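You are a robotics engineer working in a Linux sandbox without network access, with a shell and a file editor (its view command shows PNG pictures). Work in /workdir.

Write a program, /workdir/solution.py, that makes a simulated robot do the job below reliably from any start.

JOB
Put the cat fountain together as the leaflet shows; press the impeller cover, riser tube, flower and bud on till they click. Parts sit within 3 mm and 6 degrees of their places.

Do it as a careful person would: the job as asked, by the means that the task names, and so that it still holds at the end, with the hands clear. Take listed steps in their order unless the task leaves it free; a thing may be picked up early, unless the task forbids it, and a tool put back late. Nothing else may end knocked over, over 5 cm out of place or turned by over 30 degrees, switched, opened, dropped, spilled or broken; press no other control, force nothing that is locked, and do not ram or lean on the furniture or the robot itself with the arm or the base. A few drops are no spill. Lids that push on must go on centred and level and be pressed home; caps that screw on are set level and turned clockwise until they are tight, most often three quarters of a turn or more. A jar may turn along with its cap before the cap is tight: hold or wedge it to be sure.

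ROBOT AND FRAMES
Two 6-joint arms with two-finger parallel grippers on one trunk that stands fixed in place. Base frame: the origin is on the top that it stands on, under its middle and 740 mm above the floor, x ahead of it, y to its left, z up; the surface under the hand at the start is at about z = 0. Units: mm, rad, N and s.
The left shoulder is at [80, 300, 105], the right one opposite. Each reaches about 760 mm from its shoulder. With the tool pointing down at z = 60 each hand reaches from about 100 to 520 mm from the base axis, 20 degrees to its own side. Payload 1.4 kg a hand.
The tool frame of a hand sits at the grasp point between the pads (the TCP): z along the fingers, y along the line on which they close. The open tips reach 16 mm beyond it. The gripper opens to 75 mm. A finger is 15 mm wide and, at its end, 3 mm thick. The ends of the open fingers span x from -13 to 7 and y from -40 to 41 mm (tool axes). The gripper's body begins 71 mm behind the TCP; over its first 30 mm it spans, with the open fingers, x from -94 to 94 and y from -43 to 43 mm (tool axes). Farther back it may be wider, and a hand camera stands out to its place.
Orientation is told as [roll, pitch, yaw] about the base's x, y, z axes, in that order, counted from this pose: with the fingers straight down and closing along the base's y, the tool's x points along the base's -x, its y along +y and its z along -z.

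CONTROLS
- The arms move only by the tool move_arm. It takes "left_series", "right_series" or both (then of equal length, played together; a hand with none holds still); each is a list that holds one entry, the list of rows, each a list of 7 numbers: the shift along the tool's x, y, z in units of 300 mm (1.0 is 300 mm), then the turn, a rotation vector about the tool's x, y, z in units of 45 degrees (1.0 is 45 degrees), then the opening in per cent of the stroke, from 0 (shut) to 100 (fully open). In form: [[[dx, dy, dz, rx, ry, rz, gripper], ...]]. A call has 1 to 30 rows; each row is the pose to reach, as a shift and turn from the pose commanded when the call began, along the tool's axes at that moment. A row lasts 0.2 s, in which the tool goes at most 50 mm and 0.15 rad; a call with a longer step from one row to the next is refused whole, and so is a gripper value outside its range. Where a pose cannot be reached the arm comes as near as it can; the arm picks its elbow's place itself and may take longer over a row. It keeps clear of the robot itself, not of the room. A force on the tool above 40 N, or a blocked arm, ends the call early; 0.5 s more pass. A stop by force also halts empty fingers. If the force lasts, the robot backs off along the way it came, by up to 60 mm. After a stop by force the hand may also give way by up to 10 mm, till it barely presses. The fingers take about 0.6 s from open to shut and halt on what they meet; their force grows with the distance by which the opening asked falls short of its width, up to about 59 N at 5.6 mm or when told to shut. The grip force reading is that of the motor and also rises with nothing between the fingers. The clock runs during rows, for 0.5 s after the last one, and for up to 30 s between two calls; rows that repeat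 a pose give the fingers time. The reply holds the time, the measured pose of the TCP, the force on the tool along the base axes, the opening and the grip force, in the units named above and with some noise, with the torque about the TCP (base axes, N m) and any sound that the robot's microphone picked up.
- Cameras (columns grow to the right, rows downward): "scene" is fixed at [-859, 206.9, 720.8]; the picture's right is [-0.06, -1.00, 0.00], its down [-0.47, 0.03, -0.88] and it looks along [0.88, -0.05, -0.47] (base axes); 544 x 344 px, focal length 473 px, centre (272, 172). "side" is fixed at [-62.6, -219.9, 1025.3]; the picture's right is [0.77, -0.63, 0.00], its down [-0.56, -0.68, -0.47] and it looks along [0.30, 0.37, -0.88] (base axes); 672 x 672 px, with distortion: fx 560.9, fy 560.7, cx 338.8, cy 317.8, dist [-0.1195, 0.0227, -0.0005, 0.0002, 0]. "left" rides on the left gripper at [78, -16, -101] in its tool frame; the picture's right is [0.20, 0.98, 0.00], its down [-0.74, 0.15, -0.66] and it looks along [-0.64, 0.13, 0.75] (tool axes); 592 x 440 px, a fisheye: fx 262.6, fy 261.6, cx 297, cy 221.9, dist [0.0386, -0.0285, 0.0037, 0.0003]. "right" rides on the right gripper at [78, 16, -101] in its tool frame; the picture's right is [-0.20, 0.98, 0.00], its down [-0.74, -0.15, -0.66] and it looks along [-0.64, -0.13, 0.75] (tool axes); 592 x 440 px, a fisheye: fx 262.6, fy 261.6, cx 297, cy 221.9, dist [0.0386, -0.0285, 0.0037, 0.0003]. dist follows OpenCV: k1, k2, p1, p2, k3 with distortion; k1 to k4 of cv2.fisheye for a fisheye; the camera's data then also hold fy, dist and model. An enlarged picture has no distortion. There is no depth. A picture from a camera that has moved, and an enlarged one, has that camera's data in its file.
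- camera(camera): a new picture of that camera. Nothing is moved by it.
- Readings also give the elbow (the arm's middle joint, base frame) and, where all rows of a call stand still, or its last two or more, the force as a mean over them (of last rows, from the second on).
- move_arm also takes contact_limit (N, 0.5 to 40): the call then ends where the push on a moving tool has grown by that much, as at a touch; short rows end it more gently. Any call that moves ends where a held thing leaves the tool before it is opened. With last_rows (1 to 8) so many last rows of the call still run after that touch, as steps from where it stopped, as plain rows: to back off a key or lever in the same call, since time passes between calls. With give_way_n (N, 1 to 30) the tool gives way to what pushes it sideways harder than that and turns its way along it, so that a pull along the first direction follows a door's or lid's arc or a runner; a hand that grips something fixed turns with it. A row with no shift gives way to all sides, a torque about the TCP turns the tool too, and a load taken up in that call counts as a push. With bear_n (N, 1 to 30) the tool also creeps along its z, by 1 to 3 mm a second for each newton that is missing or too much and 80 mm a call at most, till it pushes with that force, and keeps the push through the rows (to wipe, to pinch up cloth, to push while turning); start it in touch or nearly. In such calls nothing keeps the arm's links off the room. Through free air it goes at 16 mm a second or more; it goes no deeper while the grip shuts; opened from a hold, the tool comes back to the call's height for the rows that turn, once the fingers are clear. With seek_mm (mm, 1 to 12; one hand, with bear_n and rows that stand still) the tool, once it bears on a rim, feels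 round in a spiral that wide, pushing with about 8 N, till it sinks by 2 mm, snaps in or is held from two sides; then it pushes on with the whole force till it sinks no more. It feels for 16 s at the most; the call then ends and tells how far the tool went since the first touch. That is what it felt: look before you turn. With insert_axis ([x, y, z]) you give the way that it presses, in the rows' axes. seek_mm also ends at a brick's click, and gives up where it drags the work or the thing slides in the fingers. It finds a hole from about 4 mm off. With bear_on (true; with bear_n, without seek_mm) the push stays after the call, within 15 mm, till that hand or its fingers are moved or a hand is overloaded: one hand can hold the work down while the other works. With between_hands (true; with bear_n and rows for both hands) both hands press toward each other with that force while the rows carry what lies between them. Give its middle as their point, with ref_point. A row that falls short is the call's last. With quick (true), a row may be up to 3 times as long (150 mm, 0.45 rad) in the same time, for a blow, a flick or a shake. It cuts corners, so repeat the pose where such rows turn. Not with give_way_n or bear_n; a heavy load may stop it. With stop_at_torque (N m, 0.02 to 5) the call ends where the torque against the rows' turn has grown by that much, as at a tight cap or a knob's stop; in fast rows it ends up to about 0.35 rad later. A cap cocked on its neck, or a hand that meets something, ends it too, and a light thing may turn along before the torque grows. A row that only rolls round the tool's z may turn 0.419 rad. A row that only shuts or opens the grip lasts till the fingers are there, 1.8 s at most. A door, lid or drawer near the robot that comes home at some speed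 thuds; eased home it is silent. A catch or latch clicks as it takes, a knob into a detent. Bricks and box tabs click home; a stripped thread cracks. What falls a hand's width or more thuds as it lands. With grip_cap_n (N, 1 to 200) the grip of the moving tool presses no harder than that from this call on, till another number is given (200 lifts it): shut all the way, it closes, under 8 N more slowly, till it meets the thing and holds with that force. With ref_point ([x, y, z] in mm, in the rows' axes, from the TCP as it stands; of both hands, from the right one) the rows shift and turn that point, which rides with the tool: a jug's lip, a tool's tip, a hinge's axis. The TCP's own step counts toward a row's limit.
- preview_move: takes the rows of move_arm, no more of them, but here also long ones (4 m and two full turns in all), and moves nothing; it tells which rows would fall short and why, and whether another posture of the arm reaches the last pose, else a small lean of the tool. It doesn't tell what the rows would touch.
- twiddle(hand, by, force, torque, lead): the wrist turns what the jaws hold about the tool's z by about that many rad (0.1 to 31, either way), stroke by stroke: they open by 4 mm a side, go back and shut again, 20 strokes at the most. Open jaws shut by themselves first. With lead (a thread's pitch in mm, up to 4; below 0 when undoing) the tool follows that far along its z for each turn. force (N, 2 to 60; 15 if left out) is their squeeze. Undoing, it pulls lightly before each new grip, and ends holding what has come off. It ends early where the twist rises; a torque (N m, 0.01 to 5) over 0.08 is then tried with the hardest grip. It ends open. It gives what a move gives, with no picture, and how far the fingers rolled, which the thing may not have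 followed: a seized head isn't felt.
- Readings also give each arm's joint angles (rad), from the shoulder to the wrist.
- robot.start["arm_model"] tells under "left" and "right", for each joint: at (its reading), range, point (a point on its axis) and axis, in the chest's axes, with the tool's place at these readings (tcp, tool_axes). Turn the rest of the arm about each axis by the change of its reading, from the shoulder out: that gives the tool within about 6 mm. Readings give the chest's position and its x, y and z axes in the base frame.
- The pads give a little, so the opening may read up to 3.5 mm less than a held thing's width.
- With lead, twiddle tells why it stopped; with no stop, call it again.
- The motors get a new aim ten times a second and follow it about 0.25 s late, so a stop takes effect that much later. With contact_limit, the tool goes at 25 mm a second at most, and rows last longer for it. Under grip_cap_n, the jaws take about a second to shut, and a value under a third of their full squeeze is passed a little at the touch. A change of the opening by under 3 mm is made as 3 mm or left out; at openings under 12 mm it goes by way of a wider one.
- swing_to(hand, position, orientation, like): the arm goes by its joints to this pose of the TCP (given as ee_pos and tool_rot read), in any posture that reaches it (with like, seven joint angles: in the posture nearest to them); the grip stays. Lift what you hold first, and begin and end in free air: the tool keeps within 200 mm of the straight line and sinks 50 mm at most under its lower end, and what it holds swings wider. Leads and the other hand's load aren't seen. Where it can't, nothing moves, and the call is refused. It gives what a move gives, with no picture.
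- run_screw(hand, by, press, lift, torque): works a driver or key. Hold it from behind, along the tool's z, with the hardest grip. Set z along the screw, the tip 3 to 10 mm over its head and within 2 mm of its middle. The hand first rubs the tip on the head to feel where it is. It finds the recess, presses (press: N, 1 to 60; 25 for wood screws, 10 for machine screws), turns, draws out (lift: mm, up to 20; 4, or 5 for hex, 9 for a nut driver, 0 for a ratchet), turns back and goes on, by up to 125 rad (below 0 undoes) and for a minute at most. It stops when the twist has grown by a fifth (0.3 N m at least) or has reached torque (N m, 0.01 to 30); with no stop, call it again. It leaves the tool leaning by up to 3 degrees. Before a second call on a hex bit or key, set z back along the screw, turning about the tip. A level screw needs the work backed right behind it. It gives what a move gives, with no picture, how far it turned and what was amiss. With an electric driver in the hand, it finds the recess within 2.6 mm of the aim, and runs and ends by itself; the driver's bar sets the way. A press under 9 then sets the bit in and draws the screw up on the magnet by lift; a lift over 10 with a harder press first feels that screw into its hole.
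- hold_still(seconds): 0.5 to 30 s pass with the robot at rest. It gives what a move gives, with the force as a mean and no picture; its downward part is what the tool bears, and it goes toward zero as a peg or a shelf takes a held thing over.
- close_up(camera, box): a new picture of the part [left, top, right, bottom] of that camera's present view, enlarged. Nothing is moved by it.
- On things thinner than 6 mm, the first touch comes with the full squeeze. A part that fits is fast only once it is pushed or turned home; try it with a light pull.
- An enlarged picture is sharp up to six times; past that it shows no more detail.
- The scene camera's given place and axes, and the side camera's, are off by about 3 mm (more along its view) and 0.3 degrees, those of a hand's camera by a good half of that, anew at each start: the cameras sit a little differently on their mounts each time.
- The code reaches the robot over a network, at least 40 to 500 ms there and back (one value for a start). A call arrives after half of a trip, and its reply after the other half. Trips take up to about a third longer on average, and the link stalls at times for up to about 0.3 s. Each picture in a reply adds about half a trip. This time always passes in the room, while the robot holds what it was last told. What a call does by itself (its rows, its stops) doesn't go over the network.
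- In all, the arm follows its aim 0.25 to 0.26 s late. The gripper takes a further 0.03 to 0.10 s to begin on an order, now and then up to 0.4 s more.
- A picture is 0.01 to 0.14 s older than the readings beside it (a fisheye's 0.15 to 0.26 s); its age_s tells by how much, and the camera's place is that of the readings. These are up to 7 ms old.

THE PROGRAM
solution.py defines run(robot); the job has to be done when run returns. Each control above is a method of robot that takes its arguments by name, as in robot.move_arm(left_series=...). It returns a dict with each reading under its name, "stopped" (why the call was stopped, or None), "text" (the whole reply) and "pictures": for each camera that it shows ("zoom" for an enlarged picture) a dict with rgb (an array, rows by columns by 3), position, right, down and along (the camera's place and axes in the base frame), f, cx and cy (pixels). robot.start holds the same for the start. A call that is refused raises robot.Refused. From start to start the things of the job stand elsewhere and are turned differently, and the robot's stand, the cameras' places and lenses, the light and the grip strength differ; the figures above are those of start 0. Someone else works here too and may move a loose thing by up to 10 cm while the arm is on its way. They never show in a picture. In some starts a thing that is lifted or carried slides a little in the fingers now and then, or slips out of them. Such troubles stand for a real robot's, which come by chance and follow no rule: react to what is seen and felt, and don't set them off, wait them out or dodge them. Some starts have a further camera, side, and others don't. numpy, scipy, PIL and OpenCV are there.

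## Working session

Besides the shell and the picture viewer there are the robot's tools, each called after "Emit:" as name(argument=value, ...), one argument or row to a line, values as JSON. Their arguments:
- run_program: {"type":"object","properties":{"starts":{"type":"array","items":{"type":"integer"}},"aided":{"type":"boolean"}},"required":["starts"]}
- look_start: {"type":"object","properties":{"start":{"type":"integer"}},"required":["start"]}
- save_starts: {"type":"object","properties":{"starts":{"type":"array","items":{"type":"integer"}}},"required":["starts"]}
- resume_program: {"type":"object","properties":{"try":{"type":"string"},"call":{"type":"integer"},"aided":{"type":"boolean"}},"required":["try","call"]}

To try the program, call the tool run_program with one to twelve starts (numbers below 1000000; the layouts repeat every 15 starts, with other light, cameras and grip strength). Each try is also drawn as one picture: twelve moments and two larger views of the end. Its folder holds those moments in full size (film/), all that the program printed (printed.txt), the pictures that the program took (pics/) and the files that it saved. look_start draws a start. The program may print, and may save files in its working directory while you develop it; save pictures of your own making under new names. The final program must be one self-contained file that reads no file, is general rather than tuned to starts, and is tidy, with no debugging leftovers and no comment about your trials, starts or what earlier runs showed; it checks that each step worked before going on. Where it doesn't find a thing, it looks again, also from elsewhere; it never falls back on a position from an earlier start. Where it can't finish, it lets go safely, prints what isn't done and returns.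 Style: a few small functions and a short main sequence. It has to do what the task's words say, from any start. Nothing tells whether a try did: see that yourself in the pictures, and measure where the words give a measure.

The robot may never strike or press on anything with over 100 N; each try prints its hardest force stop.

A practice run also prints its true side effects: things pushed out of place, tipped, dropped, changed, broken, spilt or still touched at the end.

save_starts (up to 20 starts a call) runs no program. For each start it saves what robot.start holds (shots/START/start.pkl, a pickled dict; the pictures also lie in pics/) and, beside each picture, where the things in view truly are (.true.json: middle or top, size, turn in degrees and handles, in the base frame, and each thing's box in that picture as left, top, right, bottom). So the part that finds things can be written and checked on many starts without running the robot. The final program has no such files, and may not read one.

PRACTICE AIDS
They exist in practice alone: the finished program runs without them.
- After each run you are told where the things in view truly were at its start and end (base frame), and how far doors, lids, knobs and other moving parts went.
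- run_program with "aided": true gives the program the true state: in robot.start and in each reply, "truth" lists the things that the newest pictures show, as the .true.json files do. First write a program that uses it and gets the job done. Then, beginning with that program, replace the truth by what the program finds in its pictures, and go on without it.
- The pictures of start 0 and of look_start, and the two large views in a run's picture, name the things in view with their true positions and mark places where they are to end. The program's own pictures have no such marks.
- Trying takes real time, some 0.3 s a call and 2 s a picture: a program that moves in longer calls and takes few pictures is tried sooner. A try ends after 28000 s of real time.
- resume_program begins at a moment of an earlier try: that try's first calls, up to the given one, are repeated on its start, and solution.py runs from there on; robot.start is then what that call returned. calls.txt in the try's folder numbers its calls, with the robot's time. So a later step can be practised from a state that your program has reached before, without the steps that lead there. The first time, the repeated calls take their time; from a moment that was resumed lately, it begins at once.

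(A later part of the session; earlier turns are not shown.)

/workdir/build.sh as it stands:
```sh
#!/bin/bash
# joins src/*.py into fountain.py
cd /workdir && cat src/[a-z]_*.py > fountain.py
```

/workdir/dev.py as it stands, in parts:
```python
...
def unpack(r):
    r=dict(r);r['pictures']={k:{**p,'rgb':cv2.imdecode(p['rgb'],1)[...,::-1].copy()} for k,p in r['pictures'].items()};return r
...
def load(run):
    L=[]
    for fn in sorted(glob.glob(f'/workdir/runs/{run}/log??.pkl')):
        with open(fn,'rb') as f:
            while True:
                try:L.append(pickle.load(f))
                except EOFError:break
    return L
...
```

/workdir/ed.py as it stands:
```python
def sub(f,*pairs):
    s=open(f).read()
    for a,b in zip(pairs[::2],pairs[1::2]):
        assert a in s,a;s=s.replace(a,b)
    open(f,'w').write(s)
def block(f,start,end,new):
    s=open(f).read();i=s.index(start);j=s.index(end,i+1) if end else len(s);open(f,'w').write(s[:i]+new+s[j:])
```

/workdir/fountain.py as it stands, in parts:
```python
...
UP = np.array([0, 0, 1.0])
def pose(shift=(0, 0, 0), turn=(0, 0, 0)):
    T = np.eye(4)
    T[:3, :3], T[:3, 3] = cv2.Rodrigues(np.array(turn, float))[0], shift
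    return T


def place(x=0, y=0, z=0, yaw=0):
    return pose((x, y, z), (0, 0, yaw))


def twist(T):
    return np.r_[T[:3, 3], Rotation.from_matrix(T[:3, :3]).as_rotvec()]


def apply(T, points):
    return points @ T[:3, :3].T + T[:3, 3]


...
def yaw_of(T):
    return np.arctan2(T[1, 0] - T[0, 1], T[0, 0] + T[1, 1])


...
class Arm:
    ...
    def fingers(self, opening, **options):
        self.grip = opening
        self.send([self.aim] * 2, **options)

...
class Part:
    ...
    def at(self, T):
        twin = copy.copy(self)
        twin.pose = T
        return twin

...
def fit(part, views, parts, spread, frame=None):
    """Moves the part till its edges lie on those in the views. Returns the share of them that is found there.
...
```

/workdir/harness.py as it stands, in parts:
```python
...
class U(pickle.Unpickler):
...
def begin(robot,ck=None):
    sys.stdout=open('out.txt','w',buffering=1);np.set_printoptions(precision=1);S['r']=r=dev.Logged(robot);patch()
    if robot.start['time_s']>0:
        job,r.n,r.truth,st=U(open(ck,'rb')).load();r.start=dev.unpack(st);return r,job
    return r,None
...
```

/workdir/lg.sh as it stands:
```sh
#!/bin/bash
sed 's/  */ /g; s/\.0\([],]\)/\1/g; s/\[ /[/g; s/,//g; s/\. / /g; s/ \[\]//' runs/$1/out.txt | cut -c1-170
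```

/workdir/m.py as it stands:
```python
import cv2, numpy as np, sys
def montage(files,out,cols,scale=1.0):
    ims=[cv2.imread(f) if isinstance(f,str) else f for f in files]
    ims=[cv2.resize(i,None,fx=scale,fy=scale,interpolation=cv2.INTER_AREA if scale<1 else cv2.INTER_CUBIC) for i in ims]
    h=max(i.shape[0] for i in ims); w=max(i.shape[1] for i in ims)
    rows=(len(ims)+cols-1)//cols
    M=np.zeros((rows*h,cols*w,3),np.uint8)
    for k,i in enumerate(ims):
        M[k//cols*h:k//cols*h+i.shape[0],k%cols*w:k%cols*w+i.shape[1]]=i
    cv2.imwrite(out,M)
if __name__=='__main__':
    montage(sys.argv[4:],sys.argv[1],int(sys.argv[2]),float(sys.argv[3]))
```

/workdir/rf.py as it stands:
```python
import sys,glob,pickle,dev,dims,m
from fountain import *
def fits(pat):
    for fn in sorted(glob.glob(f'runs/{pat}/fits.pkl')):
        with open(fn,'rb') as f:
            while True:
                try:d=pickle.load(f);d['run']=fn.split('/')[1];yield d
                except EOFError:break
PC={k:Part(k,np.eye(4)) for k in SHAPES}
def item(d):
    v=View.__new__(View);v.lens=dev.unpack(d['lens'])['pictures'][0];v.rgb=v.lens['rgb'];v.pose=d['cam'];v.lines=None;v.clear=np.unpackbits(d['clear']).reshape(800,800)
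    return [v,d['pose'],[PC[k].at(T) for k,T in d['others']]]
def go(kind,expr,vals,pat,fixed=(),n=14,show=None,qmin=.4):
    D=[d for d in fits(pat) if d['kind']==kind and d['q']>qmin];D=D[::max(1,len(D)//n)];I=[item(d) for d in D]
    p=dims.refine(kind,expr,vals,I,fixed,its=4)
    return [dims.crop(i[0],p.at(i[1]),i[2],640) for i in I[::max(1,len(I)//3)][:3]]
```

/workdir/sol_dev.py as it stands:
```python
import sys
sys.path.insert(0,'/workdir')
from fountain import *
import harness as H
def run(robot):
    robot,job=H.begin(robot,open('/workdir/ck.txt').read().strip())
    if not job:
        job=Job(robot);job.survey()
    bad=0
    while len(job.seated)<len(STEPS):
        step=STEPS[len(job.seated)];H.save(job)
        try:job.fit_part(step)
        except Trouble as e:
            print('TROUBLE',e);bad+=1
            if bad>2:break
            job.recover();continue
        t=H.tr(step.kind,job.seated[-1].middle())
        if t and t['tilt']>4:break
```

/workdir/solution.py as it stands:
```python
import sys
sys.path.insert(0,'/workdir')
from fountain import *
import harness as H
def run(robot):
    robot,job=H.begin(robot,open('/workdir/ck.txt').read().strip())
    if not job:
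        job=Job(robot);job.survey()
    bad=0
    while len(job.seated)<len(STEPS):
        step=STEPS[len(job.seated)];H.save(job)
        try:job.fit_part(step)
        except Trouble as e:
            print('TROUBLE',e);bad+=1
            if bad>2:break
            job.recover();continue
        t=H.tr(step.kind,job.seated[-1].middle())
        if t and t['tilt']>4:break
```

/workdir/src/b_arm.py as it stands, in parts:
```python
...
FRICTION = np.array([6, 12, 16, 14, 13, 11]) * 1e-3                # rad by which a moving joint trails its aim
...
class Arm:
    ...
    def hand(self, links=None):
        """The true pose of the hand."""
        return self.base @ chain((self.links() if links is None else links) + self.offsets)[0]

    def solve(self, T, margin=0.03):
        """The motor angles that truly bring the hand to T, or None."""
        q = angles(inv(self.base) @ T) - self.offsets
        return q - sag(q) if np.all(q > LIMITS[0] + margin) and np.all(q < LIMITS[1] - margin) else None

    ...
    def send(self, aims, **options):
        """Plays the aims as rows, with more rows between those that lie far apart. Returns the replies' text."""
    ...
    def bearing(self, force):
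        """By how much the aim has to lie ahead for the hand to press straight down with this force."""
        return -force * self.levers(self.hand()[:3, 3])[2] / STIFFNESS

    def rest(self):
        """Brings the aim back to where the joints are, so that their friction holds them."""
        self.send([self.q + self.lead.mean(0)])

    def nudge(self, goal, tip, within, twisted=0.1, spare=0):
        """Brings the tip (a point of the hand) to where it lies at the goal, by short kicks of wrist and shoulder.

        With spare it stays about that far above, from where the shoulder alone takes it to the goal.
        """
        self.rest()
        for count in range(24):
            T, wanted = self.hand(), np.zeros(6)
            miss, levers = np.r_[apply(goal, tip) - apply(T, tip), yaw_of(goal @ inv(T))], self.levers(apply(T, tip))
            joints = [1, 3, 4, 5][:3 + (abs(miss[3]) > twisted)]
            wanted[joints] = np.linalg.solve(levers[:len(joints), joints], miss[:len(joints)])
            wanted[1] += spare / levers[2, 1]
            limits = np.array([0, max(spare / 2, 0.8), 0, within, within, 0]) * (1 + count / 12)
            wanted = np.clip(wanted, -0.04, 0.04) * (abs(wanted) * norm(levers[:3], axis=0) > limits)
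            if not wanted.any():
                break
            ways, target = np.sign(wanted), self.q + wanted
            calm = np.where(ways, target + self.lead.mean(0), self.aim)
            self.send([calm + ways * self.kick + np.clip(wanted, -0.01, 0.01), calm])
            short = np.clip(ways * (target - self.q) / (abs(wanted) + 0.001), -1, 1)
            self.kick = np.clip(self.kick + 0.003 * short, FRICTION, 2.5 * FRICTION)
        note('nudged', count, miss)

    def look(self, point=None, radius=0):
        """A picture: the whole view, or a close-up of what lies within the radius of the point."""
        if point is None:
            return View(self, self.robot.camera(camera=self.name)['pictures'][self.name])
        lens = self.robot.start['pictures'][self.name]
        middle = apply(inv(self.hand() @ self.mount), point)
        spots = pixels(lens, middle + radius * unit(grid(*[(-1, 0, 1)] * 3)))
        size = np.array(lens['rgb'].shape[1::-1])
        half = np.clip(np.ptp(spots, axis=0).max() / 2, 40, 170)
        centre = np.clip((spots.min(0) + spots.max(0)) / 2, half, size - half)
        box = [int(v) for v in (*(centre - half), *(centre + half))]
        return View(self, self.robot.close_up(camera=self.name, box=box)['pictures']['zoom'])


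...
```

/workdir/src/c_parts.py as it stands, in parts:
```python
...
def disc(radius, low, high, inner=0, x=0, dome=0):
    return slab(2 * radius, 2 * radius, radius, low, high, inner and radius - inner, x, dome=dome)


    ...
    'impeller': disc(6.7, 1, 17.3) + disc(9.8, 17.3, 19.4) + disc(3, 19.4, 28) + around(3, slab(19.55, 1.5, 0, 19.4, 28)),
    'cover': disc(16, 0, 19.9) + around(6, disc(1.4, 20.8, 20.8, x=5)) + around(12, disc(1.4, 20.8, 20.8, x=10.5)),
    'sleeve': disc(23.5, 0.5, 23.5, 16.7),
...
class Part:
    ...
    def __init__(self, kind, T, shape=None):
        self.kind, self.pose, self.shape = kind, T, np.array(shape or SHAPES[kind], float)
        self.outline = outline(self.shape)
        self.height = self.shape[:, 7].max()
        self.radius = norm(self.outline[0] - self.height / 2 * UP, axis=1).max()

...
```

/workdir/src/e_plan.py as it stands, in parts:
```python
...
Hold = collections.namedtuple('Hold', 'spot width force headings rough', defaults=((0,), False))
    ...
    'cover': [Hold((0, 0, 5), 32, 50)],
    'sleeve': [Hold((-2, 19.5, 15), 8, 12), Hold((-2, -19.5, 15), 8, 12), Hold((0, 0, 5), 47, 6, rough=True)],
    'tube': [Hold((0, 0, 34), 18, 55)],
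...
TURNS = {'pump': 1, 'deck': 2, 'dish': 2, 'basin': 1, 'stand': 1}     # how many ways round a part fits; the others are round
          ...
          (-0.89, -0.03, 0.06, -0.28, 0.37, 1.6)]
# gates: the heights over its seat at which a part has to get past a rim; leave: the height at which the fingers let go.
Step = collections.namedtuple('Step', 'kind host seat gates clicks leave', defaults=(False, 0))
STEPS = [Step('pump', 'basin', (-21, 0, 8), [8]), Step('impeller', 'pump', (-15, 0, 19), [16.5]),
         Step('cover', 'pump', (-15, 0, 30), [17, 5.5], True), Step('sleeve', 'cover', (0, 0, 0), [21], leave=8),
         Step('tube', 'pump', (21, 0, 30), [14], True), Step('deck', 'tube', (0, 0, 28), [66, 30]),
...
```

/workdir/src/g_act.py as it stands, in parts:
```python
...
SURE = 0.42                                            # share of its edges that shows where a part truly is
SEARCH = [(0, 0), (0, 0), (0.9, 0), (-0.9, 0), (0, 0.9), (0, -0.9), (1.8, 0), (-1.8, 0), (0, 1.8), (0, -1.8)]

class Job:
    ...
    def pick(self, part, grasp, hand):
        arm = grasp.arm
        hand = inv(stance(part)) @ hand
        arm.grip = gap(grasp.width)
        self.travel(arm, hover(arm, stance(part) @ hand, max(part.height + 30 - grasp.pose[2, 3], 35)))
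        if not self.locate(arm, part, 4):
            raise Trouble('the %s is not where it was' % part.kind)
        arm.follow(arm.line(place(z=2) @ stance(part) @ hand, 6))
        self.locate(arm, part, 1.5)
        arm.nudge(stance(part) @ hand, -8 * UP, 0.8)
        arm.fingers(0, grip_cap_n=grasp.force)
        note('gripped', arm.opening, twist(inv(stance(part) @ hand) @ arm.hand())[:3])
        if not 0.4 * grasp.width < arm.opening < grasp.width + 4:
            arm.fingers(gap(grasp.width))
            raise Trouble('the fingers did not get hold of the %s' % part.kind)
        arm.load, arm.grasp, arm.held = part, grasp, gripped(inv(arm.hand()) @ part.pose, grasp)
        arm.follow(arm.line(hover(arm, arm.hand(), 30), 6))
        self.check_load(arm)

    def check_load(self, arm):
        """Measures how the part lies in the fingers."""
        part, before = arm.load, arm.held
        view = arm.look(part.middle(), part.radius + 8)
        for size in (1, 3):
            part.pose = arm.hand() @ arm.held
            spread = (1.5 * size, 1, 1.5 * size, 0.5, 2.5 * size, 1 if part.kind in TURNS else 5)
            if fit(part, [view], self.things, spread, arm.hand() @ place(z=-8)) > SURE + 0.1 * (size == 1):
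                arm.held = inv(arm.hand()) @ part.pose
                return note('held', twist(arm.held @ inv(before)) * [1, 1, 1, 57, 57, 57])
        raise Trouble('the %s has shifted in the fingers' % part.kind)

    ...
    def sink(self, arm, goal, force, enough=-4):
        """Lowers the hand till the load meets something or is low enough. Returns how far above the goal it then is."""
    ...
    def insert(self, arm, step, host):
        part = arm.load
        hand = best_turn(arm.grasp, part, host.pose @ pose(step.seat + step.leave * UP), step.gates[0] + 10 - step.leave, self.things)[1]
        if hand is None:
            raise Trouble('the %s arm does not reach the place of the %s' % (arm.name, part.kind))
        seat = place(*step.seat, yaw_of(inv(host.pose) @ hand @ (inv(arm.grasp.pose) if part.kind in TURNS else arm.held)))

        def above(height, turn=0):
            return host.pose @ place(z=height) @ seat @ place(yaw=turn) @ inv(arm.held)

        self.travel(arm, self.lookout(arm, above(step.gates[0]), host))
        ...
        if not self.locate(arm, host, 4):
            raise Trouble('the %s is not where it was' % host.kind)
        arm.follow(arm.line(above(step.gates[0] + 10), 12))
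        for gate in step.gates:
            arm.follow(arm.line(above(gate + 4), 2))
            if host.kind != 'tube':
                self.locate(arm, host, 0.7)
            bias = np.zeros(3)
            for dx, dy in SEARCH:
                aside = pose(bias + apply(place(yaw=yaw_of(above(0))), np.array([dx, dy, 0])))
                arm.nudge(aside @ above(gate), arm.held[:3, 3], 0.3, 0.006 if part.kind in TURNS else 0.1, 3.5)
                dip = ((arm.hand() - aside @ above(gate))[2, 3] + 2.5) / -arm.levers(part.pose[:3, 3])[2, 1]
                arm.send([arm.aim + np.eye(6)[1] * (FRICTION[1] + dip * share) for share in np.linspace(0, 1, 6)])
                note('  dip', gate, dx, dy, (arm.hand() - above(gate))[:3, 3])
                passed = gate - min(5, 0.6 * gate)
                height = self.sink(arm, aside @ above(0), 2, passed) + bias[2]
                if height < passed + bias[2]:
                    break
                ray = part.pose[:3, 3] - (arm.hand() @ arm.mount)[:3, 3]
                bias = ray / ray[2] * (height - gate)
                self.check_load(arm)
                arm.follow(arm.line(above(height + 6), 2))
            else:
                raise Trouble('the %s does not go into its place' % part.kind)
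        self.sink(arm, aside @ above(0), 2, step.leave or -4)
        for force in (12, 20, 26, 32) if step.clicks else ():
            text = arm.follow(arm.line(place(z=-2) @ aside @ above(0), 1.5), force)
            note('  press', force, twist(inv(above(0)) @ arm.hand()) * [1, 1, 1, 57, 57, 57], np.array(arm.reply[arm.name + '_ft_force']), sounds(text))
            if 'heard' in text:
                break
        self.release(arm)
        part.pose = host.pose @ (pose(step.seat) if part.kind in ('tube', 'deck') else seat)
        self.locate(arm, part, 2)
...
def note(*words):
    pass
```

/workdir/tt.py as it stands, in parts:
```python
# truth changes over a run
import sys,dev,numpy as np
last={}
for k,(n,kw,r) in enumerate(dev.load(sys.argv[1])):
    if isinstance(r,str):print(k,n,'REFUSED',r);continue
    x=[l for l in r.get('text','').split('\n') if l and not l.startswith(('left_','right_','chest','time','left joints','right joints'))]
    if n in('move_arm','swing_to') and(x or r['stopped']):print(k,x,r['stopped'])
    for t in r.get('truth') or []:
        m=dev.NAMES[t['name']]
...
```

```bash
cd /workdir; ./lg.sh 021_start35 | grep -v -e found -e held | sed 's/ moved.*err/ err/' | cut -c1-110; for s in 41 34; do ./lg.sh 021_start$s | grep -e == -e TROU -e dip -e check -e press; done
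```

```text
46 == pump left 12.0 False
50 fit pump 0.79 err [-1.5 -0.4 -0.3] true [460 369 22] 0
52 fit pump 0.76 err [-1.7 -0.6 -1 ] true [460 369 22] 0
60 nudged 7 [-0.1 -1.2 0 -0 ]
61 gripped 41.9 [0.6 1 -0.1]
63 fit pump 0.7 err [-1.5 0.1 1.6] true [458 369 42] 1
68 fit pump 0.75 err [0.2 -1.7 2.5] true [214 229 71] 1
69 fit basin 0.72 err [-0.2 -2.1 1.1] true [214 209 48] 0
72 fit basin 0.71 err [-0.1 -1.6 1.6] true [214 209 48] 0
75 nudged 2 [-1.4 1 -3.3 0 ]
76 dip 8 0 0 [0 -0.5 -3.3]
77 sink [-0.7 0.5 1.2] [3.9 -2.4 2.6]
78 sink [-1 0.5 0.2] [-3.6 2 12.4]
79 sink [-1.1 0.7 0.4] [0.6 0.2 12.2]
83 fit pump 0.76 err [0.1 -2 2.4] true [216 230 30] 0
83 == impeller left 0.0 False
88 fit impeller 0.81 err [-0.8 -0.6 -0.2] true [382 245 14] 0
90 fit impeller 0.84 err [-0.7 -0.6 -0.3] true [382 245 14] 0
93 nudged 2 [0.8 -0.1 0.3 0 ]
94 gripped 18.6 [-0.7 0.5 -0.6]
96 fit impeller 0.77 err [-0.1 -0.7 0.7] true [381 246 41] 0
101 fit impeller 0.79 err [-0.4 -2.4 1.2] true [218 244 99] 1
102 fit pump 0.77 err [-0.2 -1.9 2.6] true [216 230 30] 0
105 fit pump 0.72 err [-0.2 -1.3 2.3] true [216 230 30] 0
109 nudged 3 [-1.7 1.2 -5.2 0 ]
110 dip 16.5 0 0 [0.3 -0.3 -2.3]
111 sink [1 -0.8 7.3] [3.7 -2.3 2.4]
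112 sink [-0.3 -0.1 0.4] [3.9 -1.7 3.7]
113 sink [-0.9 -0.2 -0.5] [-1.3 -2.7 11.5]
114 sink [-0.6 0.3 -0.3] [0.3 -1 10.9]
118 fit impeller 0.86 err [-0.2 -1.6 2.3] true [218 246 41] 0
118 == cover left 0.0 False
123 fit cover 0.89 err [-0.8 -0.7 -0.4] true [413 297 11] 0
125 fit cover 0.87 err [-0.8 -0.7 -0.7] true [413 297 11] 0
127 nudged 1 [0.5 -0.7 -0.8 -0 ]
128 gripped 30.0 [-0.4 0.8 0.8]
130 fit cover 0.87 err [-1.3 0.1 2.1] true [412 297 37] 1
135 fit cover 0.83 err [-0.1 -1.8 2.4] true [217 246 106] 0
136 fit pump 0.74 err [-0 -1.2 2.7] true [216 230 30] 0
139 fit pump 0.65 err [-0 -1 2.6] true [216 230 30] 0
141 nudged 1 [-0.9 0.7 -4.4 0 ]
142 dip 17 0 0 [-0.5 0.1 -3.1]
143 sink [-0.4 -0 8.4] [3.9 -0.7 2.2]
145 fit pump 0.66 err [0.2 -0.7 2.7] true [216 230 30] 0
149 nudged 3 [-0.8 1 -3.5 -0 ]
150 dip 5.5 0 0 [-0.3 -0.1 -3.4]
151 sink [-0.4 0.4 0.9] [2.7 -1.6 9.1]
152 sink [-0.4 0.2 0.3] [-1.7 0.4 11.1]
153 press 12 [0.7 -0.8 -1.2 -0.4 -0.2 -0 ] [-1.9 0.3 16.7]
154 press 20 [1.4 -1.3 -1.1 0.2 -0.7 0.1] [1.3 -2 21.2] ['heard: snap']
158 fit cover 0.85 err [-0.3 -1.5 2.4] true [218 245 49] 0
158 == sleeve left 10.0 False
163 fit sleeve 0.9 err [-3.3 2.8 -0.8] true [403 685 12] 0
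165 fit sleeve 0.89 err [-3.2 2.6 -0.8] true [403 685 12] 0
168 nudged 2 [-0.1 0.4 0.4 0 ]
169 gripped 7.8 [0.2 0.4 -0.5]
171 fit sleeve 0.19 err [-3.3 6.7 -1.6] true [401 685 46] 3
171 fit sleeve 0.33 err [-1.2 -3 -10.5] true [401 685 46] 3
TROUBLE the sleeve has shifted in the fingers
196 check sleeve 0.47 3
201 sink [-0.8 0.1 1.4] [1.4 -1.5 6.1]
202 sink [-2 0.8 -0.4] [0.7 -1.4 6.2]
203 sink [-5.7 3.7 -1.5] [-2.7 0.1 6.7]
204 sink [-3.5 2.3 -1.4] [-8.3 4.2 1.9]
207 == sleeve left 0.0 False
211 fit sleeve 0.92 err [0.4 0.2 -0.5] true [364 174 12] 0
213 fit sleeve 0.88 err [0.1 -0.9 -0.8] true [364 174 12] 0
216 nudged 2 [-0.7 -0.2 1 -0 ]
217 gripped 7.3 [0.3 0.7 -0.9]
219 fit sleeve 0.15 err [0.4 2.7 -0.3] true [365 171 39] 3
219 fit sleeve 0.17 err [6.1 -4.3 0 ] true [365 171 39] 3
TROUBLE the sleeve has shifted in the fingers
248 sink [-1.6 1.2 0.4] [-0.2 -0.1 6 ]
249 sink [-2 0.8 -0.6] [-0.7 -0.2 7.7]
250 sink [-1.9 1.3 -0.5] [-1.6 -0.1 7 ]
253 == sleeve left 0.0 False
257 fit sleeve 0.93 err [-0.6 -0 -0.7] true [366 177 12] 0
259 fit sleeve 0.9 err [-0.4 0.1 -0.6] true [366 177 12] 0
261 nudged 1 [0.3 0.3 -0.1 0 ]
262 gripped 7.0 [-0.1 -0.7 0.1]
264 fit sleeve 0.15 err [-0.1 2.2 -0.4] true [364 176 40] 2
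264 fit sleeve 0.18 err [3.1 -5 -12.2] true [364 176 40] 2
TROUBLE the sleeve has shifted in the fingers
46 == pump left 12.0 False
73 dip 8 0 0 [0.1 0.4 -3.1]
79 == impeller right 12.0 False
110 dip 16.5 0 0 [-0.3 0.2 1.5]
117 dip 16.5 0 0 [0.4 2.2 1.4]
126 == cover left 12.0 False
151 dip 17 0 0 [0.2 0.4 0.6]
158 dip 5.5 0 0 [0.4 -0 0.8]
164 dip 5.5 0 0 [0.1 0.1 2.4]
173 dip 5.5 0.9 0 [0.6 0.1 0.7]
183 dip 5.5 -0.9 0 [-0.7 -0.4 2.6]
191 dip 5.5 0 0.9 [0.2 0.3 2.6]
202 dip 5.5 0 -0.9 [0.3 -0.9 1.3]
217 dip 5.5 1.8 0 [1.5 0.1 1.2]
225 dip 5.5 -1.8 0 [-2 0.4 1 ]
232 dip 5.5 0 1.8 [-0.3 1.2 0.9]
240 dip 5.5 0 -1.8 [0 -1.6 0.7]
TROUBLE the cover does not go into its place
276 == cover left 12.0 False
299 dip 17 0 0 [0.2 0.3 -0.4]
305 dip 5.5 0 0 [0.2 0 0.9]
311 dip 5.5 0 0 [-0.3 0.2 1.3]
321 dip 5.5 0.9 0 [0.8 0.1 -0.3]
324 press 12 [0 1.1 -0.3 0.2 0.2 -0.1] [-0.7 1.1 16.2] ['heard: snap']
328 == sleeve left 0.0 False
TROUBLE the sleeve has shifted in the fingers
364 check sleeve 0.47 3
373 == sleeve left 6.0 False
TROUBLE the sleeve has shifted in the fingers
46 == pump left 6.0 False
74 dip 8 0 0 [-0.8 -0.2 -3.3]
80 == impeller left 18.0 False
114 dip 16.5 0 0 [0.4 -0 -1.4]
122 == cover left 0.0 False
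146 dip 17 0 0 [-0.2 -0.1 -1.6]
151 dip 5.5 0 0 [-0.3 -0.3 -2.2]
154 press 12 [0.3 -1.1 0.3 -0.1 -0.4 0.1] [3.2 -1.9 17.1]
155 press 20 [0.5 -0.8 -1.1 -0.2 -0.2 -0.1] [0.2 -1.2 23.6] ['heard: snap']
159 == sleeve left 32.0 False
TROUBLE the sleeve has shifted in the fingers
214 == sleeve left 0.0 False
TROUBLE the sleeve has shifted in the fingers
259 == sleeve left 0.0 False
TROUBLE the sleeve has shifted in the fingers
```

```bash
cd /workdir && ./lg.sh 021_start41 | awk '$1>=140 && $1<=186 || $1>=305 && $1<=328' | grep -v -e held -e nudged| cut -c1-130; python m.py v/a.png 3 0.6 runs/021_start35/f219_sleeve.jpg runs/021_start35/f213_sleeve.jpg $(ls runs/021_start41/f16*_cover.jpg | head -1)
```

```text
140 fit cover 0.9 moved [0.3 -0.2 -0.2 -0.1 -0.1 0.1] err [0.9 0.5 1.3] true [459 366 35] 1
144 fit cover 0.9 moved [0.2 -0 0 0 -0.1 -0.1] err [-0.3 -1.3 0 ] true [311 81 107] 1
145 fit pump 0.77 moved [-0.4 0.8 -3.8 0 0.6 0.8] err [1 -0.9 -1 ] true [294 82 30] 0
148 fit pump 0.74 moved [0.8 0.4 0 0 0.2 -0.1] err [0.1 -1.3 -1 ] true [294 82 30] 0
151 dip 17 0 0 [0.2 0.4 0.6]
152 sink [-1 2.7 7.8] [5.5 -3.7 2.2]
154 fit pump 0.75 moved [-0.1 0.6 0 0.1 -0 0 ] err [0.2 -1.8 -0.9] true [294 82 30] 0
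158 dip 5.5 0 0 [0.4 -0 0.8]
159 sink [0.1 0.2 6.1] [5.3 -3 7 ]
160 fit cover 0.92 moved [-0.3 0.1 0 -0.1 0.1 -0.1] err [-0.1 -0.8 -1.2] true [309 81 55] 1
164 dip 5.5 0 0 [0.1 0.1 2.4]
165 sink [-1.3 1.3 5.3] [3.8 -3.5 5.8]
166 sink [-0.9 1.3 5.1] [-2.1 2.6 5.6]
167 fit cover 0.91 moved [-0.1 -0.1 0.1 0 -0.1 -0.1] err [0.5 -0.9 -0.5] true [307 82 54] 0
173 dip 5.5 0.9 0 [0.6 0.1 0.7]
174 sink [-0.7 0.3 6.1] [4.8 -4.3 6.7]
175 fit cover 0.92 moved [0.1 -0.1 -0 -0.1 0 -0 ] err [0.1 -1 -1.1] true [309 81 55] 1
183 dip 5.5 -0.9 0 [-0.7 -0.4 2.6]
184 sink [-0.2 0.4 5.4] [5.8 -4.5 5.4]
185 sink [-0.3 0.7 4.9] [0.1 0 8.5]
186 fit cover 0.92 moved [0.2 0.1 0.1 -0 -0 -0.1] err [0.1 -0.5 -1.5] true [307 81 55] 0
305 dip 5.5 0 0 [0.2 0 0.9]
306 sink [-0.3 0.4 6.2] [4.3 -4.1 6.7]
307 fit cover 0.9 moved [-0.2 -0 0.2 -0 0.1 -0.2] err [-0.3 -0.7 -1.2] true [309 81 55] 1
311 dip 5.5 0 0 [-0.3 0.2 1.3]
312 sink [0 0.7 5.5] [4.8 -3 6.3]
313 fit cover 0.91 moved [0.1 0.1 0.1 -0 -0 -0.1] err [0.7 -0.3 -0.3] true [308 81 54] 1
321 dip 5.5 0.9 0 [0.8 0.1 -0.3]
322 sink [-0.1 0.5 1.2] [6.2 -4.1 3.9]
323 sink [0.2 0.5 0.6] [4.6 -2.5 9.9]
324 press 12 [0 1.1 -0.3 0.2 0.2 -0.1] [-0.7 1.1 16.2] ['heard: snap']
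328 fit cover 0.91 moved [0.5 0.3 0.6 -0 -0 -0.1] err [0.7 -0.7 -1 ] true [309 81 49] 0
328 == sleeve left 0.0 False
```

View /workdir/v/a.png

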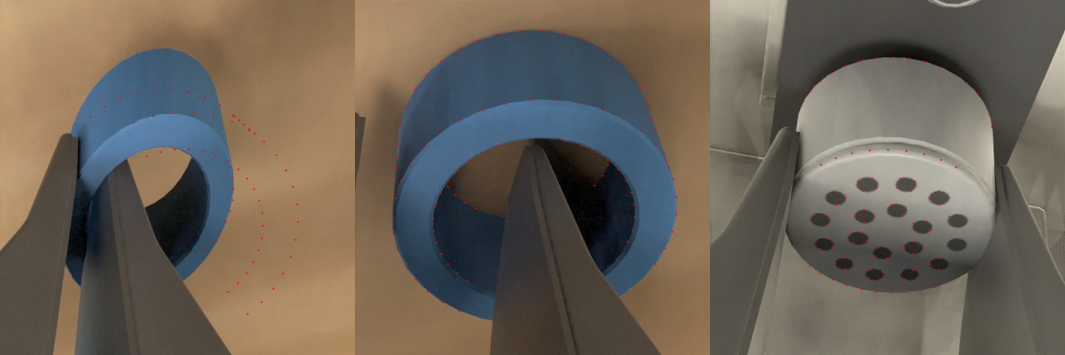

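```bash
cd /workdir && python - <<'E'
import dev
L=dev.load('021_start35')
for k in(213,217,218,219):
    r=L[k][2];print(k,r.get('left_opening'),r.get('left_grasp_force'),r.get('left_ee_pos'),[(t['centre'],t['size'],t['tilt']) for t in r.get('truth') or [] if 'sleeve' in t['name']])
E
grep -l sleeve runs/01[678]*/out.txt; ./lg.sh 017_start35 | sed -n '/== sleeve/,$p' | grep -v held | cut -c1-130 | tail -14; python tj.py 021_start41 157 166 | cut -c1-150;  python tj.py 021_start35 149 152 | cut -c1-150
```

```text
213 None None None [([364.0, 174.0, 12.0], [47.0, 47.0, 24.0], 0)]
217 7.3 7.7 [347.9, 154.5, 30.2] [([364.0, 174.0, 13.0], [47.0, 47.0, 24.0], 1)]
218 5.4 14.0 [349.6, 153.9, 57.7] [([366.0, 171.0, 39.0], [47.0, 47.0, 24.0], 3)]
219 None None None [([365.0, 171.0, 39.0], [47.0, 47.0, 24.0], 3)]
runs/017_start35/out.txt
runs/017_start36/out.txt
runs/018_start35/out.txt
runs/018_start42/out.txt
222 fit sleeve 0.32 moved [-0.5 -0.1 0.4 0.8 -0.1 0.1] err [3.7 -3.1 2.7] true [215 248 71] 1
226 nudged 3 [-0.7 1 -4.6 -0 ]
227 dip 0 1 [0.8 -0.4 -0.4]
228 sink [-0.4 -0.2 20.1] [1.1 -2.6 8.2]
229 fit sleeve 0.36 moved [-0.2 0.4 -1.1 -0.2 0.1 0.1] err [3.5 -3.4 1.6] true [216 246 71] 1
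233 nudged 3 [-1.6 0.7 -4.7 -0 ]
234 dip 0 -1 [-0.3 1.1 -1.5]
235 sink [0.3 0.8 18.5] [2.7 -1.7 9.1]
236 sink [0.3 -0.1 16.2] [-0.2 1.6 8.1]
237 sink [0.4 0.4 15 ] [-1.4 -0.2 9.7]
238 sink [0.2 0.4 14.3] [0.7 2 11 ]
239 press 6 [-0.8 -0.9 11.2 0.6 -0.2 0.2] [-4.5 -0.5 23.5]
240 fit sleeve 0.3 moved [-0 2.2 2.4 1.5 -0 -1.2] err [2.8 -5.9 -3.8] true [215 248 71] 2
244 fit sleeve 0.29 moved [-1.2 1.1 -0.9 -0 0 -0 ] err [46.8 -12.8 20.7] true [173 255 32] 136
157 move_ 2 dq [ 0.2  0.8 -1.5  6.5  1.6  0.2] aim-q [-1. -6. -0. -4.  1.  0.] tau/K [-1. -1. -1. -0. -6.  1.]
158 move_ 6 dq [-0.4  4.8  0.2 -0.6  0.6 -0.8] aim-q [-1. 16. -0. -3.  0.  1.] tau/K [  0.   2. -11. -94.  -5.  12.]
159 move_ 6 dq [ -5.2 -16.3  21.8 -21.7   9.8   6. ] aim-q [ -1.   6.  27. -21.  10.   6.] tau/K [ -4.  29.  43. 137. -14.  -6.]
160 close 0 dq [-0.2 -2.5  2.9 -1.3 -0.2  0.4]
161 move_ 5 dq [  2.9   2.8 -30.9  29.8  -2.4  -1.1] aim-q [ -0.  16. -23.  17.  -2.  -3.] tau/K [   0.  -14.  -37. -183.   -5.   21.]
162 move_ 1 dq [-0.3 -0.4  0.5 -0.1  0.   0.3] aim-q [ 1. -4. -2. -1.  0.  1.] tau/K [ -5.  -7. -16. -73. -19.  12.]
163 move_ 2 dq [ 1.4 12.7  0.   0.9  0.6  0.2] aim-q [-1. -7. -3. -2. -0.  0.] tau/K [ 1. -5. -5. -5.  3. -4.]
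164 move_ 6 dq [-0.3  4.  -1.1  0.9  2.   0.6] aim-q [-0. 18. -1. -3. -2. -0.] tau/K [ -1.   5.  -5. -71.  -4.   8.]
165 move_ 6 dq [ -1.5 -18.6  31.8 -26.2  -2.3  -1.5] aim-q [ -3.   1.  20. -19.   1.   3.] tau/K [  1.  24.  36. 116.   4. -11.]
166 move_ 6 dq [-1.   2.1 -1.9  0.7  1.8  0.5] aim-q [ -2.  33.  14. -23.   9.   6.] tau/K [ -2.  21.   6. -77.  -9.  12.]
149 move_ 2 dq [ 1.9 -0.2 -0.5  4.7 -0.7 -0. ] aim-q [ 3. -2. -3. -2.  2. -1.] tau/K [ 1. -4. -7.  5. 12.  0.]
150 move_ 6 dq [-0.5 45.9  3.3 -5.7 -0.  -0.7] aim-q [ 4.  9. -6.  3.  2. -1.] tau/K [   1.   -3.  -16. -102.   22.  -18.]
151 move_ 7 dq [ -3.4 -44.7  29.3 -26.4   3.2   1.9] aim-q [ -1.   2.  33. -34.   3.  -3.] tau/K [  1.  15.  37.  53. -27.  17.]
152 move_ 6 dq [ 0.5  0.1  2.2 -2.6 -0.9 -0.3] aim-q [  0.  28.  36. -35.  -8.  -9.] tau/K [  1.  16.  25. -65. -21.  -6.]
```

```bash
cd /workdir && export OMP_NUM_THREADS=1
python - <<'E'
from ed import *
block('src/b_arm.py','    def nudge(','    def look(','''    def lacking(self, goal, tip, twisted):
        """The turns of shoulder and wrist that bring the tip (a point of the hand) to where it lies at the goal."""
        T, turns = self.hand(), np.zeros(6)
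        miss, levers = np.r_[apply(goal, tip) - apply(T, tip), yaw_of(goal @ inv(T))], self.levers(apply(T, tip))
        joints = [1, 3, 4, 5][:3 + (abs(miss[3]) > twisted)]
        turns[joints] = np.linalg.solve(levers[:len(joints), joints], miss[:len(joints)])
        return turns, levers

    def nudge(self, goal, tip, within, twisted=0.1, spare=0):
        """Brings the tip to the goal by short kicks, which friction turns into fine steps.

        With spare it stays about that far above, from where the shoulder alone takes it to the goal.
        """
        self.rest()
        for count in range(24):
            wanted, levers = self.lacking(goal, tip, twisted)
            wanted[1] += spare / levers[2, 1]
            limits = np.array([0, max(spare / 2, 0.8), 0, within, within, 0]) * (1 + count / 12)
            wanted = np.clip(wanted, -0.04, 0.04) * (abs(wanted) * norm(levers[:3], axis=0) > limits)
            if not wanted.any():
                break
            ways, target = np.sign(wanted), self.q + wanted
            calm = np.where(ways, target + self.lead.mean(0), self.aim)
            self.send([calm + ways * self.kick + np.clip(wanted, -0.01, 0.01), calm])
            short = np.clip(ways * (target - self.q) / (abs(wanted) + 0.001), -1, 1)
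            self.kick = np.clip(self.kick + 0.003 * short, FRICTION, 2.5 * FRICTION)

    def stir(self, goal, tip, drop, size, twisted=0.1):
        """Lets the shoulder aim by drop below the goal, while the wrist aims ever wider round it, up to size."""
        wanted, levers = self.lacking(goal, tip, twisted)
        centre = np.where(wanted, self.q + self.lead.mean(0) + wanted, self.aim)
        centre[1] += FRICTION[1] - drop / levers[2, 1] + self.bearing(0.7)[1]
        sway = [np.sin(2 * np.pi * k / np.array([1, 1, 1, 3.1, 4.4, 5.7])) * (FRICTION + size / 200 * min(k / 16, (23 - k) / 3))
                for k in range(24 if size else 0)]
        self.send([*np.linspace(self.aim, centre, 6)[1:], *(centre + step for step in sway), centre])

''')
block('src/e_plan.py',"    'sleeve': [Hold","    'tube'","    'sleeve': [Hold((0, 0, 9), 47, 2)],\n")
sub('src/e_plan.py',"; leave: the height at which the fingers let go","","clicks leave', defaults=(False, 0)","clicks', defaults=(False,)",", leave=8","")
sub('src/g_act.py'," + step.leave * UP",""," - step.leave","",", step.leave or -4","")
block('src/g_act.py',"            for dx, dy in SEARCH","                ray = ","""            for dx, dy in SEARCH:
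                aside = pose(bias + apply(place(yaw=yaw_of(above(0))), np.array([dx, dy, 0])))
                goal, tip, twisted = aside @ above(gate), arm.held[:3, 3], 0.006 if part.kind in TURNS else 0.1
                arm.nudge(goal, tip, 0.3, twisted, 3.5)
                for size in (0, 3, 6, 9):
                    arm.stir(goal, tip, 4, size, twisted)
                    note('  dip', gate, dx, dy, size, (arm.hand() - above(gate))[:3, 3], np.array(arm.reply[arm.name + '_ft_force']))
                    if (arm.hand() - goal)[2, 3] < -2:
                        break
                passed, height = gate - min(5, 0.6 * gate), (arm.hand() - above(0))[2, 3]
                if height < gate + bias[2] - 2:
                    height = self.sink(arm, aside @ above(0), 2, passed) + bias[2]
                if height < passed + bias[2]:
                    break
""")
sub('src/g_act.py',"SEARCH = [(0, 0), (0, 0), (0.9, 0), (-0.9, 0), (0, 0.9), (0, -0.9), (1.8, 0), (-1.8, 0), (0, 1.8), (0, -1.8)]","SEARCH = [(0, 0), (0, 0), (1.2, 0), (-1.2, 0), (0, 1.2), (0, -1.2)]")
sub('src/c_parts.py',"disc(16, 0, 19.9)","disc(16, 0, 18.7) + disc(15.5, 18.7, 20.6)")
# checkpoints chosen by time and pose
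sub('harness.py',"        job,r.n,r.truth,st=U(open(ck,'rb')).load();r.start=dev.unpack(st);return r,job","""        C=[U(open('/workdir/runs/'+c,'rb')).load() for c in ck.split()]
        job,r.n,r.truth,st=C[0];r.start=dev.unpack(st)
        for p in job.things:
            if p.kind in F.SHAPES:p.__init__(p.kind,p.pose)
        return r,job""")
sub('sol_dev.py','bad>2','bad>1')
E
./build.sh; cp sol_dev.py solution.py; ls runs/021_start35/ck*; echo 021_start35/ck158.pkl > ck.txt; sed -n 156,160p runs/021_start35/calls.txt | cut -c1-100
```

```text
runs/021_start35/ck046.pkl
runs/021_start35/ck083.pkl
runs/021_start35/ck118.pkl
runs/021_start35/ck158.pkl
runs/021_start35/ck207.pkl
runs/021_start35/ck253.pkl
156 307.8 s move_arm
157 310.0 s move_arm
158 310.2 s close_up
159 319.1 s move_arm
160 320.2 s move_arm
```

Emit:
resume_program(
  try="021_start35",
  call=158,
  aided=true,
)

```text
start 35: the program ran to its end; ended at 438 s after 60 calls; force stops 0; side effects: cf sponge is still touched; picture: runs/022_start35/film.png
truly, at the start (base frame, mm): fountain basin middle [214.0, 209.0, 48.0], turned -98.0 degrees; fountain pump middle [460.0, 369.0, 22.0], turned 25.0 degrees; pump impeller middle [382.0, 245.0, 14.0], turned 31.0 degrees; sponge sleeve middle [403.0, 685.0, 12.0], turned 78.0 degrees; filter deck middle [308.0, 443.0, 11.0], turned -97.0 degrees; carbon filter middle [408.0, -161.0, 8.0], turned -43.0 degrees; carbon filter middle [360.0, -275.0, 8.0], turned -1.0 degrees; drinking dish middle [164.0, -12.0, 13.0], turned -10.0 degrees; impeller cover middle [413.0, 297.0, 11.0], turned -152.0 degrees; riser tube middle [416.0, 3.0, 53.0], turned -75.0 degrees; flower spout middle [298.0, 592.0, 15.0], turned -20.0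 degrees; flower bud middle [334.0, -159.0, 9.0], turned 126.0 degrees; leaflet middle [628.0, 274.0, 133.0], turned -93.0 degrees; drying stand middle [408.0, 34.0, 12.0], turned -75.0 degrees
truly, at the end (base frame, mm): fountain basin middle [214.0, 209.0, 48.0], turned -98.0 degrees; fountain pump middle [216.0, 230.0, 30.0], turned -98.0 degrees; pump impeller middle [218.0, 246.0, 41.0], turned -97.0 degrees; sponge sleeve middle [368.0, 176.0, 39.0], turned -51.0 degrees; filter deck middle [308.0, 443.0, 11.0], turned -97.0 degrees; carbon filter middle [408.0, -161.0, 8.0], turned -43.0 degrees; carbon filter middle [360.0, -275.0, 8.0], turned -1.0 degrees; drinking dish middle [164.0, -12.0, 13.0], turned -10.0 degrees; impeller cover middle [218.0, 245.0, 49.0], turned 97.0 degrees; riser tube middle [416.0, 3.0, 53.0], turned -75.0 degrees; flower spout middle [298.0, 592.0, 15.0], turned -20.0 degrees; flower bud middle [334.0, -159.0, 9.0], turned 126.0 degrees; drying stand middle [408.0, 34.0, 12.0], turned -75.0 degrees; leaflet middle [628.0, 274.0, 133.0], turned -93.0 degrees
```

```bash
cd /workdir && cat > lg.sh <<'E'
#!/bin/bash
sed 's/  */ /g; s/\.0\([],]\)/\1/g; s/\[ /[/g; s/,//g; s/\. / /g; s/ \[\]//; s/ \]/]/g; s/\([[ -]\)0\./\1./g' runs/$1/out.txt | awk -v a=${2:-0} -v b=${3:-99999} '$1+0>0{n=$1} n>=a && n<=b' | cut -c1-150
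E
./lg.sh 022_start35; python - <<'E'
import dev
L=dev.load('022_start35')
print([(k+158,r.get('left_opening'),r.get('left_grasp_force')) for k,(n,kw,r) in enumerate(L[:18]) if n=='move_arm'])
E
python m.py v/a.png 3 0.6 $(ls runs/022_start35/f*sleeve.jpg | tail -2)
```

```text
158 == sleeve left 18.0 False
163 fit sleeve .92 moved [-.6 -4.2 1.1 .1 -.2 .1] err [-1.1 -1.3 -1.1] true [403 685 12] 0
165 fit sleeve .88 moved [-1.5 1.5 .2 -.1 -.1 .1] err [-2.7 .2 -.9] true [403 685 12] 0
169 gripped 39.7 [-.8 .3 -.5]
171 fit sleeve .38 moved [-1.2 .9 -.9 -.5 -.7 2.3] err [-5 1.7 -2.8] true [404 686 49] 1
171 fit sleeve .38 moved [-1.1 .7 -.9 -.9 -.8 3.3] err [-4.9 1.6 -2.8] true [404 686 49] 1
TROUBLE the sleeve has shifted in the fingers
200 sink [-1.5 .8 .3] [1.5 -.4 4.6]
201 sink [-1.7 .3 -2.7] [-.4 .2 5.8]
202 sink [-.2 .1 -2.7] [-7 2.3 1.5]
205 == sleeve left .0 False
209 fit sleeve .91 moved [1 -1 -.5 .2 -.1 -0] err [.5 -.9 -.7] true [368 176 12] 0
211 fit sleeve .88 moved [.3 -0 -.2 -0 -.1 0] err [.3 -1.1 -.9] true [368 176 12] 0
216 gripped 39.4 [-.3 -.1 -.9]
218 fit sleeve .36 moved [-1.3 1.1 .3 .5 -.4 .1] err [1.8 -1 -.2] true [368 176 39] 0
218 fit sleeve .38 moved [7 14.4 -1.2 22.9 -13.3 -3.8] err [4.6 -11.2 -2.9] true [368 176 39] 0
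TROUBLE the sleeve has shifted in the fingers
[(159, 65.1, 0.1), (160, 65.1, 0.0), (162, 65.1, 0.0), (164, 65.1, 0.1), (166, 65.1, 0.1), (167, 65.1, 0.0), (168, 65.1, 0.0), (169, 39.7, 3.4), (170, 39.4, 2.7), (172, 39.4, 3.0), (175, 39.4, 3.1)]
```

View /workdir/v/a.png

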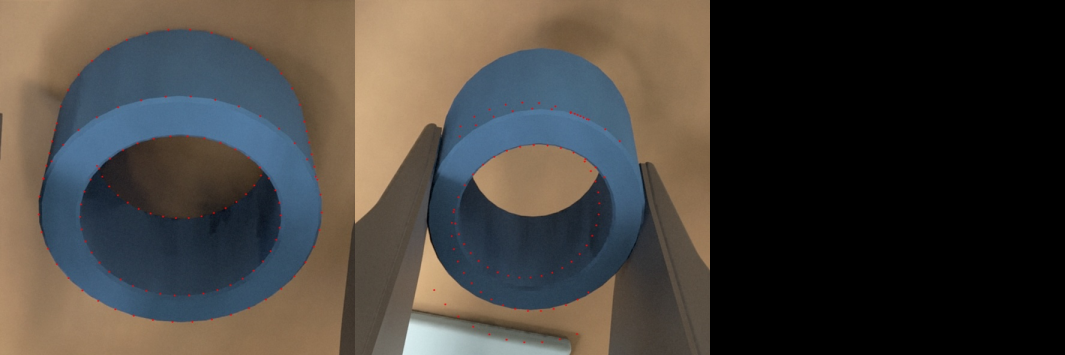

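```bash
cd /workdir && export OMP_NUM_THREADS=1
python - <<'E'
from ed import *
sub('src/e_plan.py',"Hold((0, 0, 9), 47, 2)","Hold((0, 0, 9), 47, 20)")
sub('src/g_act.py',"arm.fingers(0, grip_cap_n","arm.fingers(grasp.width - 2.5 if part.kind == 'sleeve' else 0, grip_cap_n")
E
./build.sh; cp sol_dev.py solution.py; cat ck.txt
```

```text
021_start35/ck158.pkl
```

Emit:
resume_program(
  try="021_start35",
  call=158,
  aided=true,
)

```text
start 35: the program ran to its end; ended at 452 s after 66 calls; force stops 0; side effects: none; picture: runs/023_start35/film.png
truly, at the start (base frame, mm): fountain basin middle [214.0, 209.0, 48.0], turned -98.0 degrees; fountain pump middle [460.0, 369.0, 22.0], turned 25.0 degrees; pump impeller middle [382.0, 245.0, 14.0], turned 31.0 degrees; sponge sleeve middle [403.0, 685.0, 12.0], turned 78.0 degrees; filter deck middle [308.0, 443.0, 11.0], turned -97.0 degrees; carbon filter middle [408.0, -161.0, 8.0], turned -43.0 degrees; carbon filter middle [360.0, -275.0, 8.0], turned -1.0 degrees; drinking dish middle [164.0, -12.0, 13.0], turned -10.0 degrees; impeller cover middle [413.0, 297.0, 11.0], turned -152.0 degrees; riser tube middle [416.0, 3.0, 53.0], turned -75.0 degrees; flower spout middle [298.0, 592.0, 15.0], turned -20.0 degrees; flower bud middle [334.0, -159.0, 9.0], turned 126.0 degrees; leaflet middle [628.0, 274.0, 133.0], turned -93.0 degrees; drying stand middle [408.0, 34.0, 12.0], turned -75.0 degrees
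truly, at the end (base frame, mm): fountain basin middle [214.0, 209.0, 48.0], turned -98.0 degrees; fountain pump middle [216.0, 230.0, 30.0], turned -98.0 degrees; sponge sleeve middle [207.0, 420.0, 12.0], turned 75.0 degrees; filter deck middle [308.0, 443.0, 11.0], turned -97.0 degrees; carbon filter middle [408.0, -161.0, 8.0], turned -43.0 degrees; carbon filter middle [360.0, -275.0, 8.0], turned -1.0 degrees; drinking dish middle [164.0, -12.0, 13.0], turned -10.0 degrees; impeller cover middle [218.0, 245.0, 49.0], turned 97.0 degrees; riser tube middle [416.0, 3.0, 53.0], turned -75.0 degrees; flower spout middle [298.0, 592.0, 15.0], turned -20.0 degrees; flower bud middle [334.0, -159.0, 9.0], turned 126.0 degrees; drying stand middle [408.0, 34.0, 12.0], turned -75.0 degrees; leaflet middle [628.0, 274.0, 133.0], turned -93.0 degrees
```

```bash
cd /workdir && ./lg.sh 023_start35; python - <<'E'
import dev
L=dev.load('023_start35')
print([(k+158,r.get('left_opening'),r.get('left_grasp_force'),r['stopped']) for k,(n,kw,r) in enumerate(L[:18]) if n=='move_arm'])
E
python tt.py 023_start35 sleeve | cut -c1-120
```

```text
158 == sleeve left 18.0 False
163 fit sleeve .92 moved [-.7 -3.8 1.3 .2 -.3 .1] err [-1.3 -1 -.8] true [403 685 12] 0
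165 fit sleeve .89 moved [-2 1.4 -.2 0 0 .1] err [-3.2 .4 -1] true [403 685 12] 0
TROUBLE stopped in row 2 (left hand): the held thing left the tool; the commanded pose is now the measured one
213 check sleeve .11 3
213 found sleeve [205.6 420 -.3 -0 -0 -0]
213 == sleeve left .0 False
217 fit sleeve .93 moved [-.3 -.4 1.1 -.1 -.2 -0] err [-1.7 -.4 .6] true [207 420 12] 0
219 fit sleeve .88 moved [.1 -0 .1 0 0 -0] err [-1.6 -.4 .7] true [207 420 12] 0
222 gripped 45.9 [0 .2 -.4]
224 fit sleeve .33 moved [-.2 .6 -1.9 .1 -.8 .1] err [-2.9 -.3 27.3] true [207 420 12] 0
224 fit sleeve .27 moved [-6.3 .9 -5.4 -.1 -16.9 -.5] err [-12.3 -0 23.3] true [207 420 12] 0
TROUBLE the sleeve has shifted in the fingers
[(159, 65.1, 0.1, None), (160, 65.1, 0.0, None), (162, 65.1, 0.1, None), (164, 65.1, 0.1, None), (166, 65.1, 0.1, None), (167, 65.1, 0.0, None), (168, 44.3, 0.5, 'stopped in row 2 (left hand): the held thing left the tool; the commanded pose is now the measured one'), (169, 44.3, 1.2, None), (172, 75.1, 0.0, None), (174, 75.1, 0.1, None)]
0 start sleeve ([403.0, 685.0, 12.0], 0) (last seen 0 )
10 ['stopped in row 2 (left hand): the held thing left the tool; the commanded pose is now the measured one'] stopped in
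10 move_arm sleeve ([404.0, 685.0, 12.0], 0) (last seen 7 )
11 move_arm sleeve ([221.0, 408.0, 210.0], 3) (last seen 10 )
14 ['heard: thud'] None
14 move_arm sleeve ([207.0, 420.0, 12.0], 0) (last seen 11 )
```

```bash
cd /workdir && export OMP_NUM_THREADS=1; python - <<'E'
from rf import *
for d in fits('022_start35'):
    if d['held'] and d['spread'][0]<2:
        for s in(38,39.4,41):
          for sx in(1,1.04):
            v,P,o=item(d);H=d['hand'];v.pose=H@np.diag([1/sx,47/s,1,1])@inv(H)@v.pose;p=PC['sleeve'].at(d['before'])
            print(s,sx,round(fit(p,[v],[],d['spread'],H@place(z=-8)),2),twist(inv(d['before'])@p.pose)[:3])
E
python - <<'E'
from ed import *
sub('src/e_plan.py',"Hold((0, 0, 9), 47, 20)","Hold((0, 0, 7), 47, 3)")
sub('src/g_act.py',"arm.fingers(grasp.width - 2.5 if part.kind == 'sleeve' else 0, grip_cap_n","arm.fingers(0, grip_cap_n",
"        for size in (1, 3):\n","""        if part.kind == 'sleeve':
            view.pose = arm.hand() @ np.diag([1, arm.grasp.width / arm.opening, 1, 1]) @ inv(arm.hand()) @ view.pose
        for size in (1, 3):
""")
E
./build.sh
```

```text
38 1 0.57 [-0.62 -1.22 -0.07]
38 1.04 0.5 [ 0.08 -0.31 -1.15]
39.4 1 0.81 [-0.43 -0.73 -0.48]
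39.4 1.04 0.6 [-0.21 -0.19 -1.23]
41 1 0.67 [ 0.34  0.26 -1.43]
41 1.04 0.8 [ 1.49  1.97 -3.16]
38 1 0.5 [ 0.35 -0.68  1.18]
38 1.04 0.4 [ 0.72  0.41 -0.86]
39.4 1 0.74 [-0.17 -0.38  1.21]
39.4 1.04 0.51 [ 0.09  0.6  -0.54]
41 1 0.7 [ 0.19  0.58 -0.21]
41 1.04 0.79 [ 0.52  1.78 -2.22]
```

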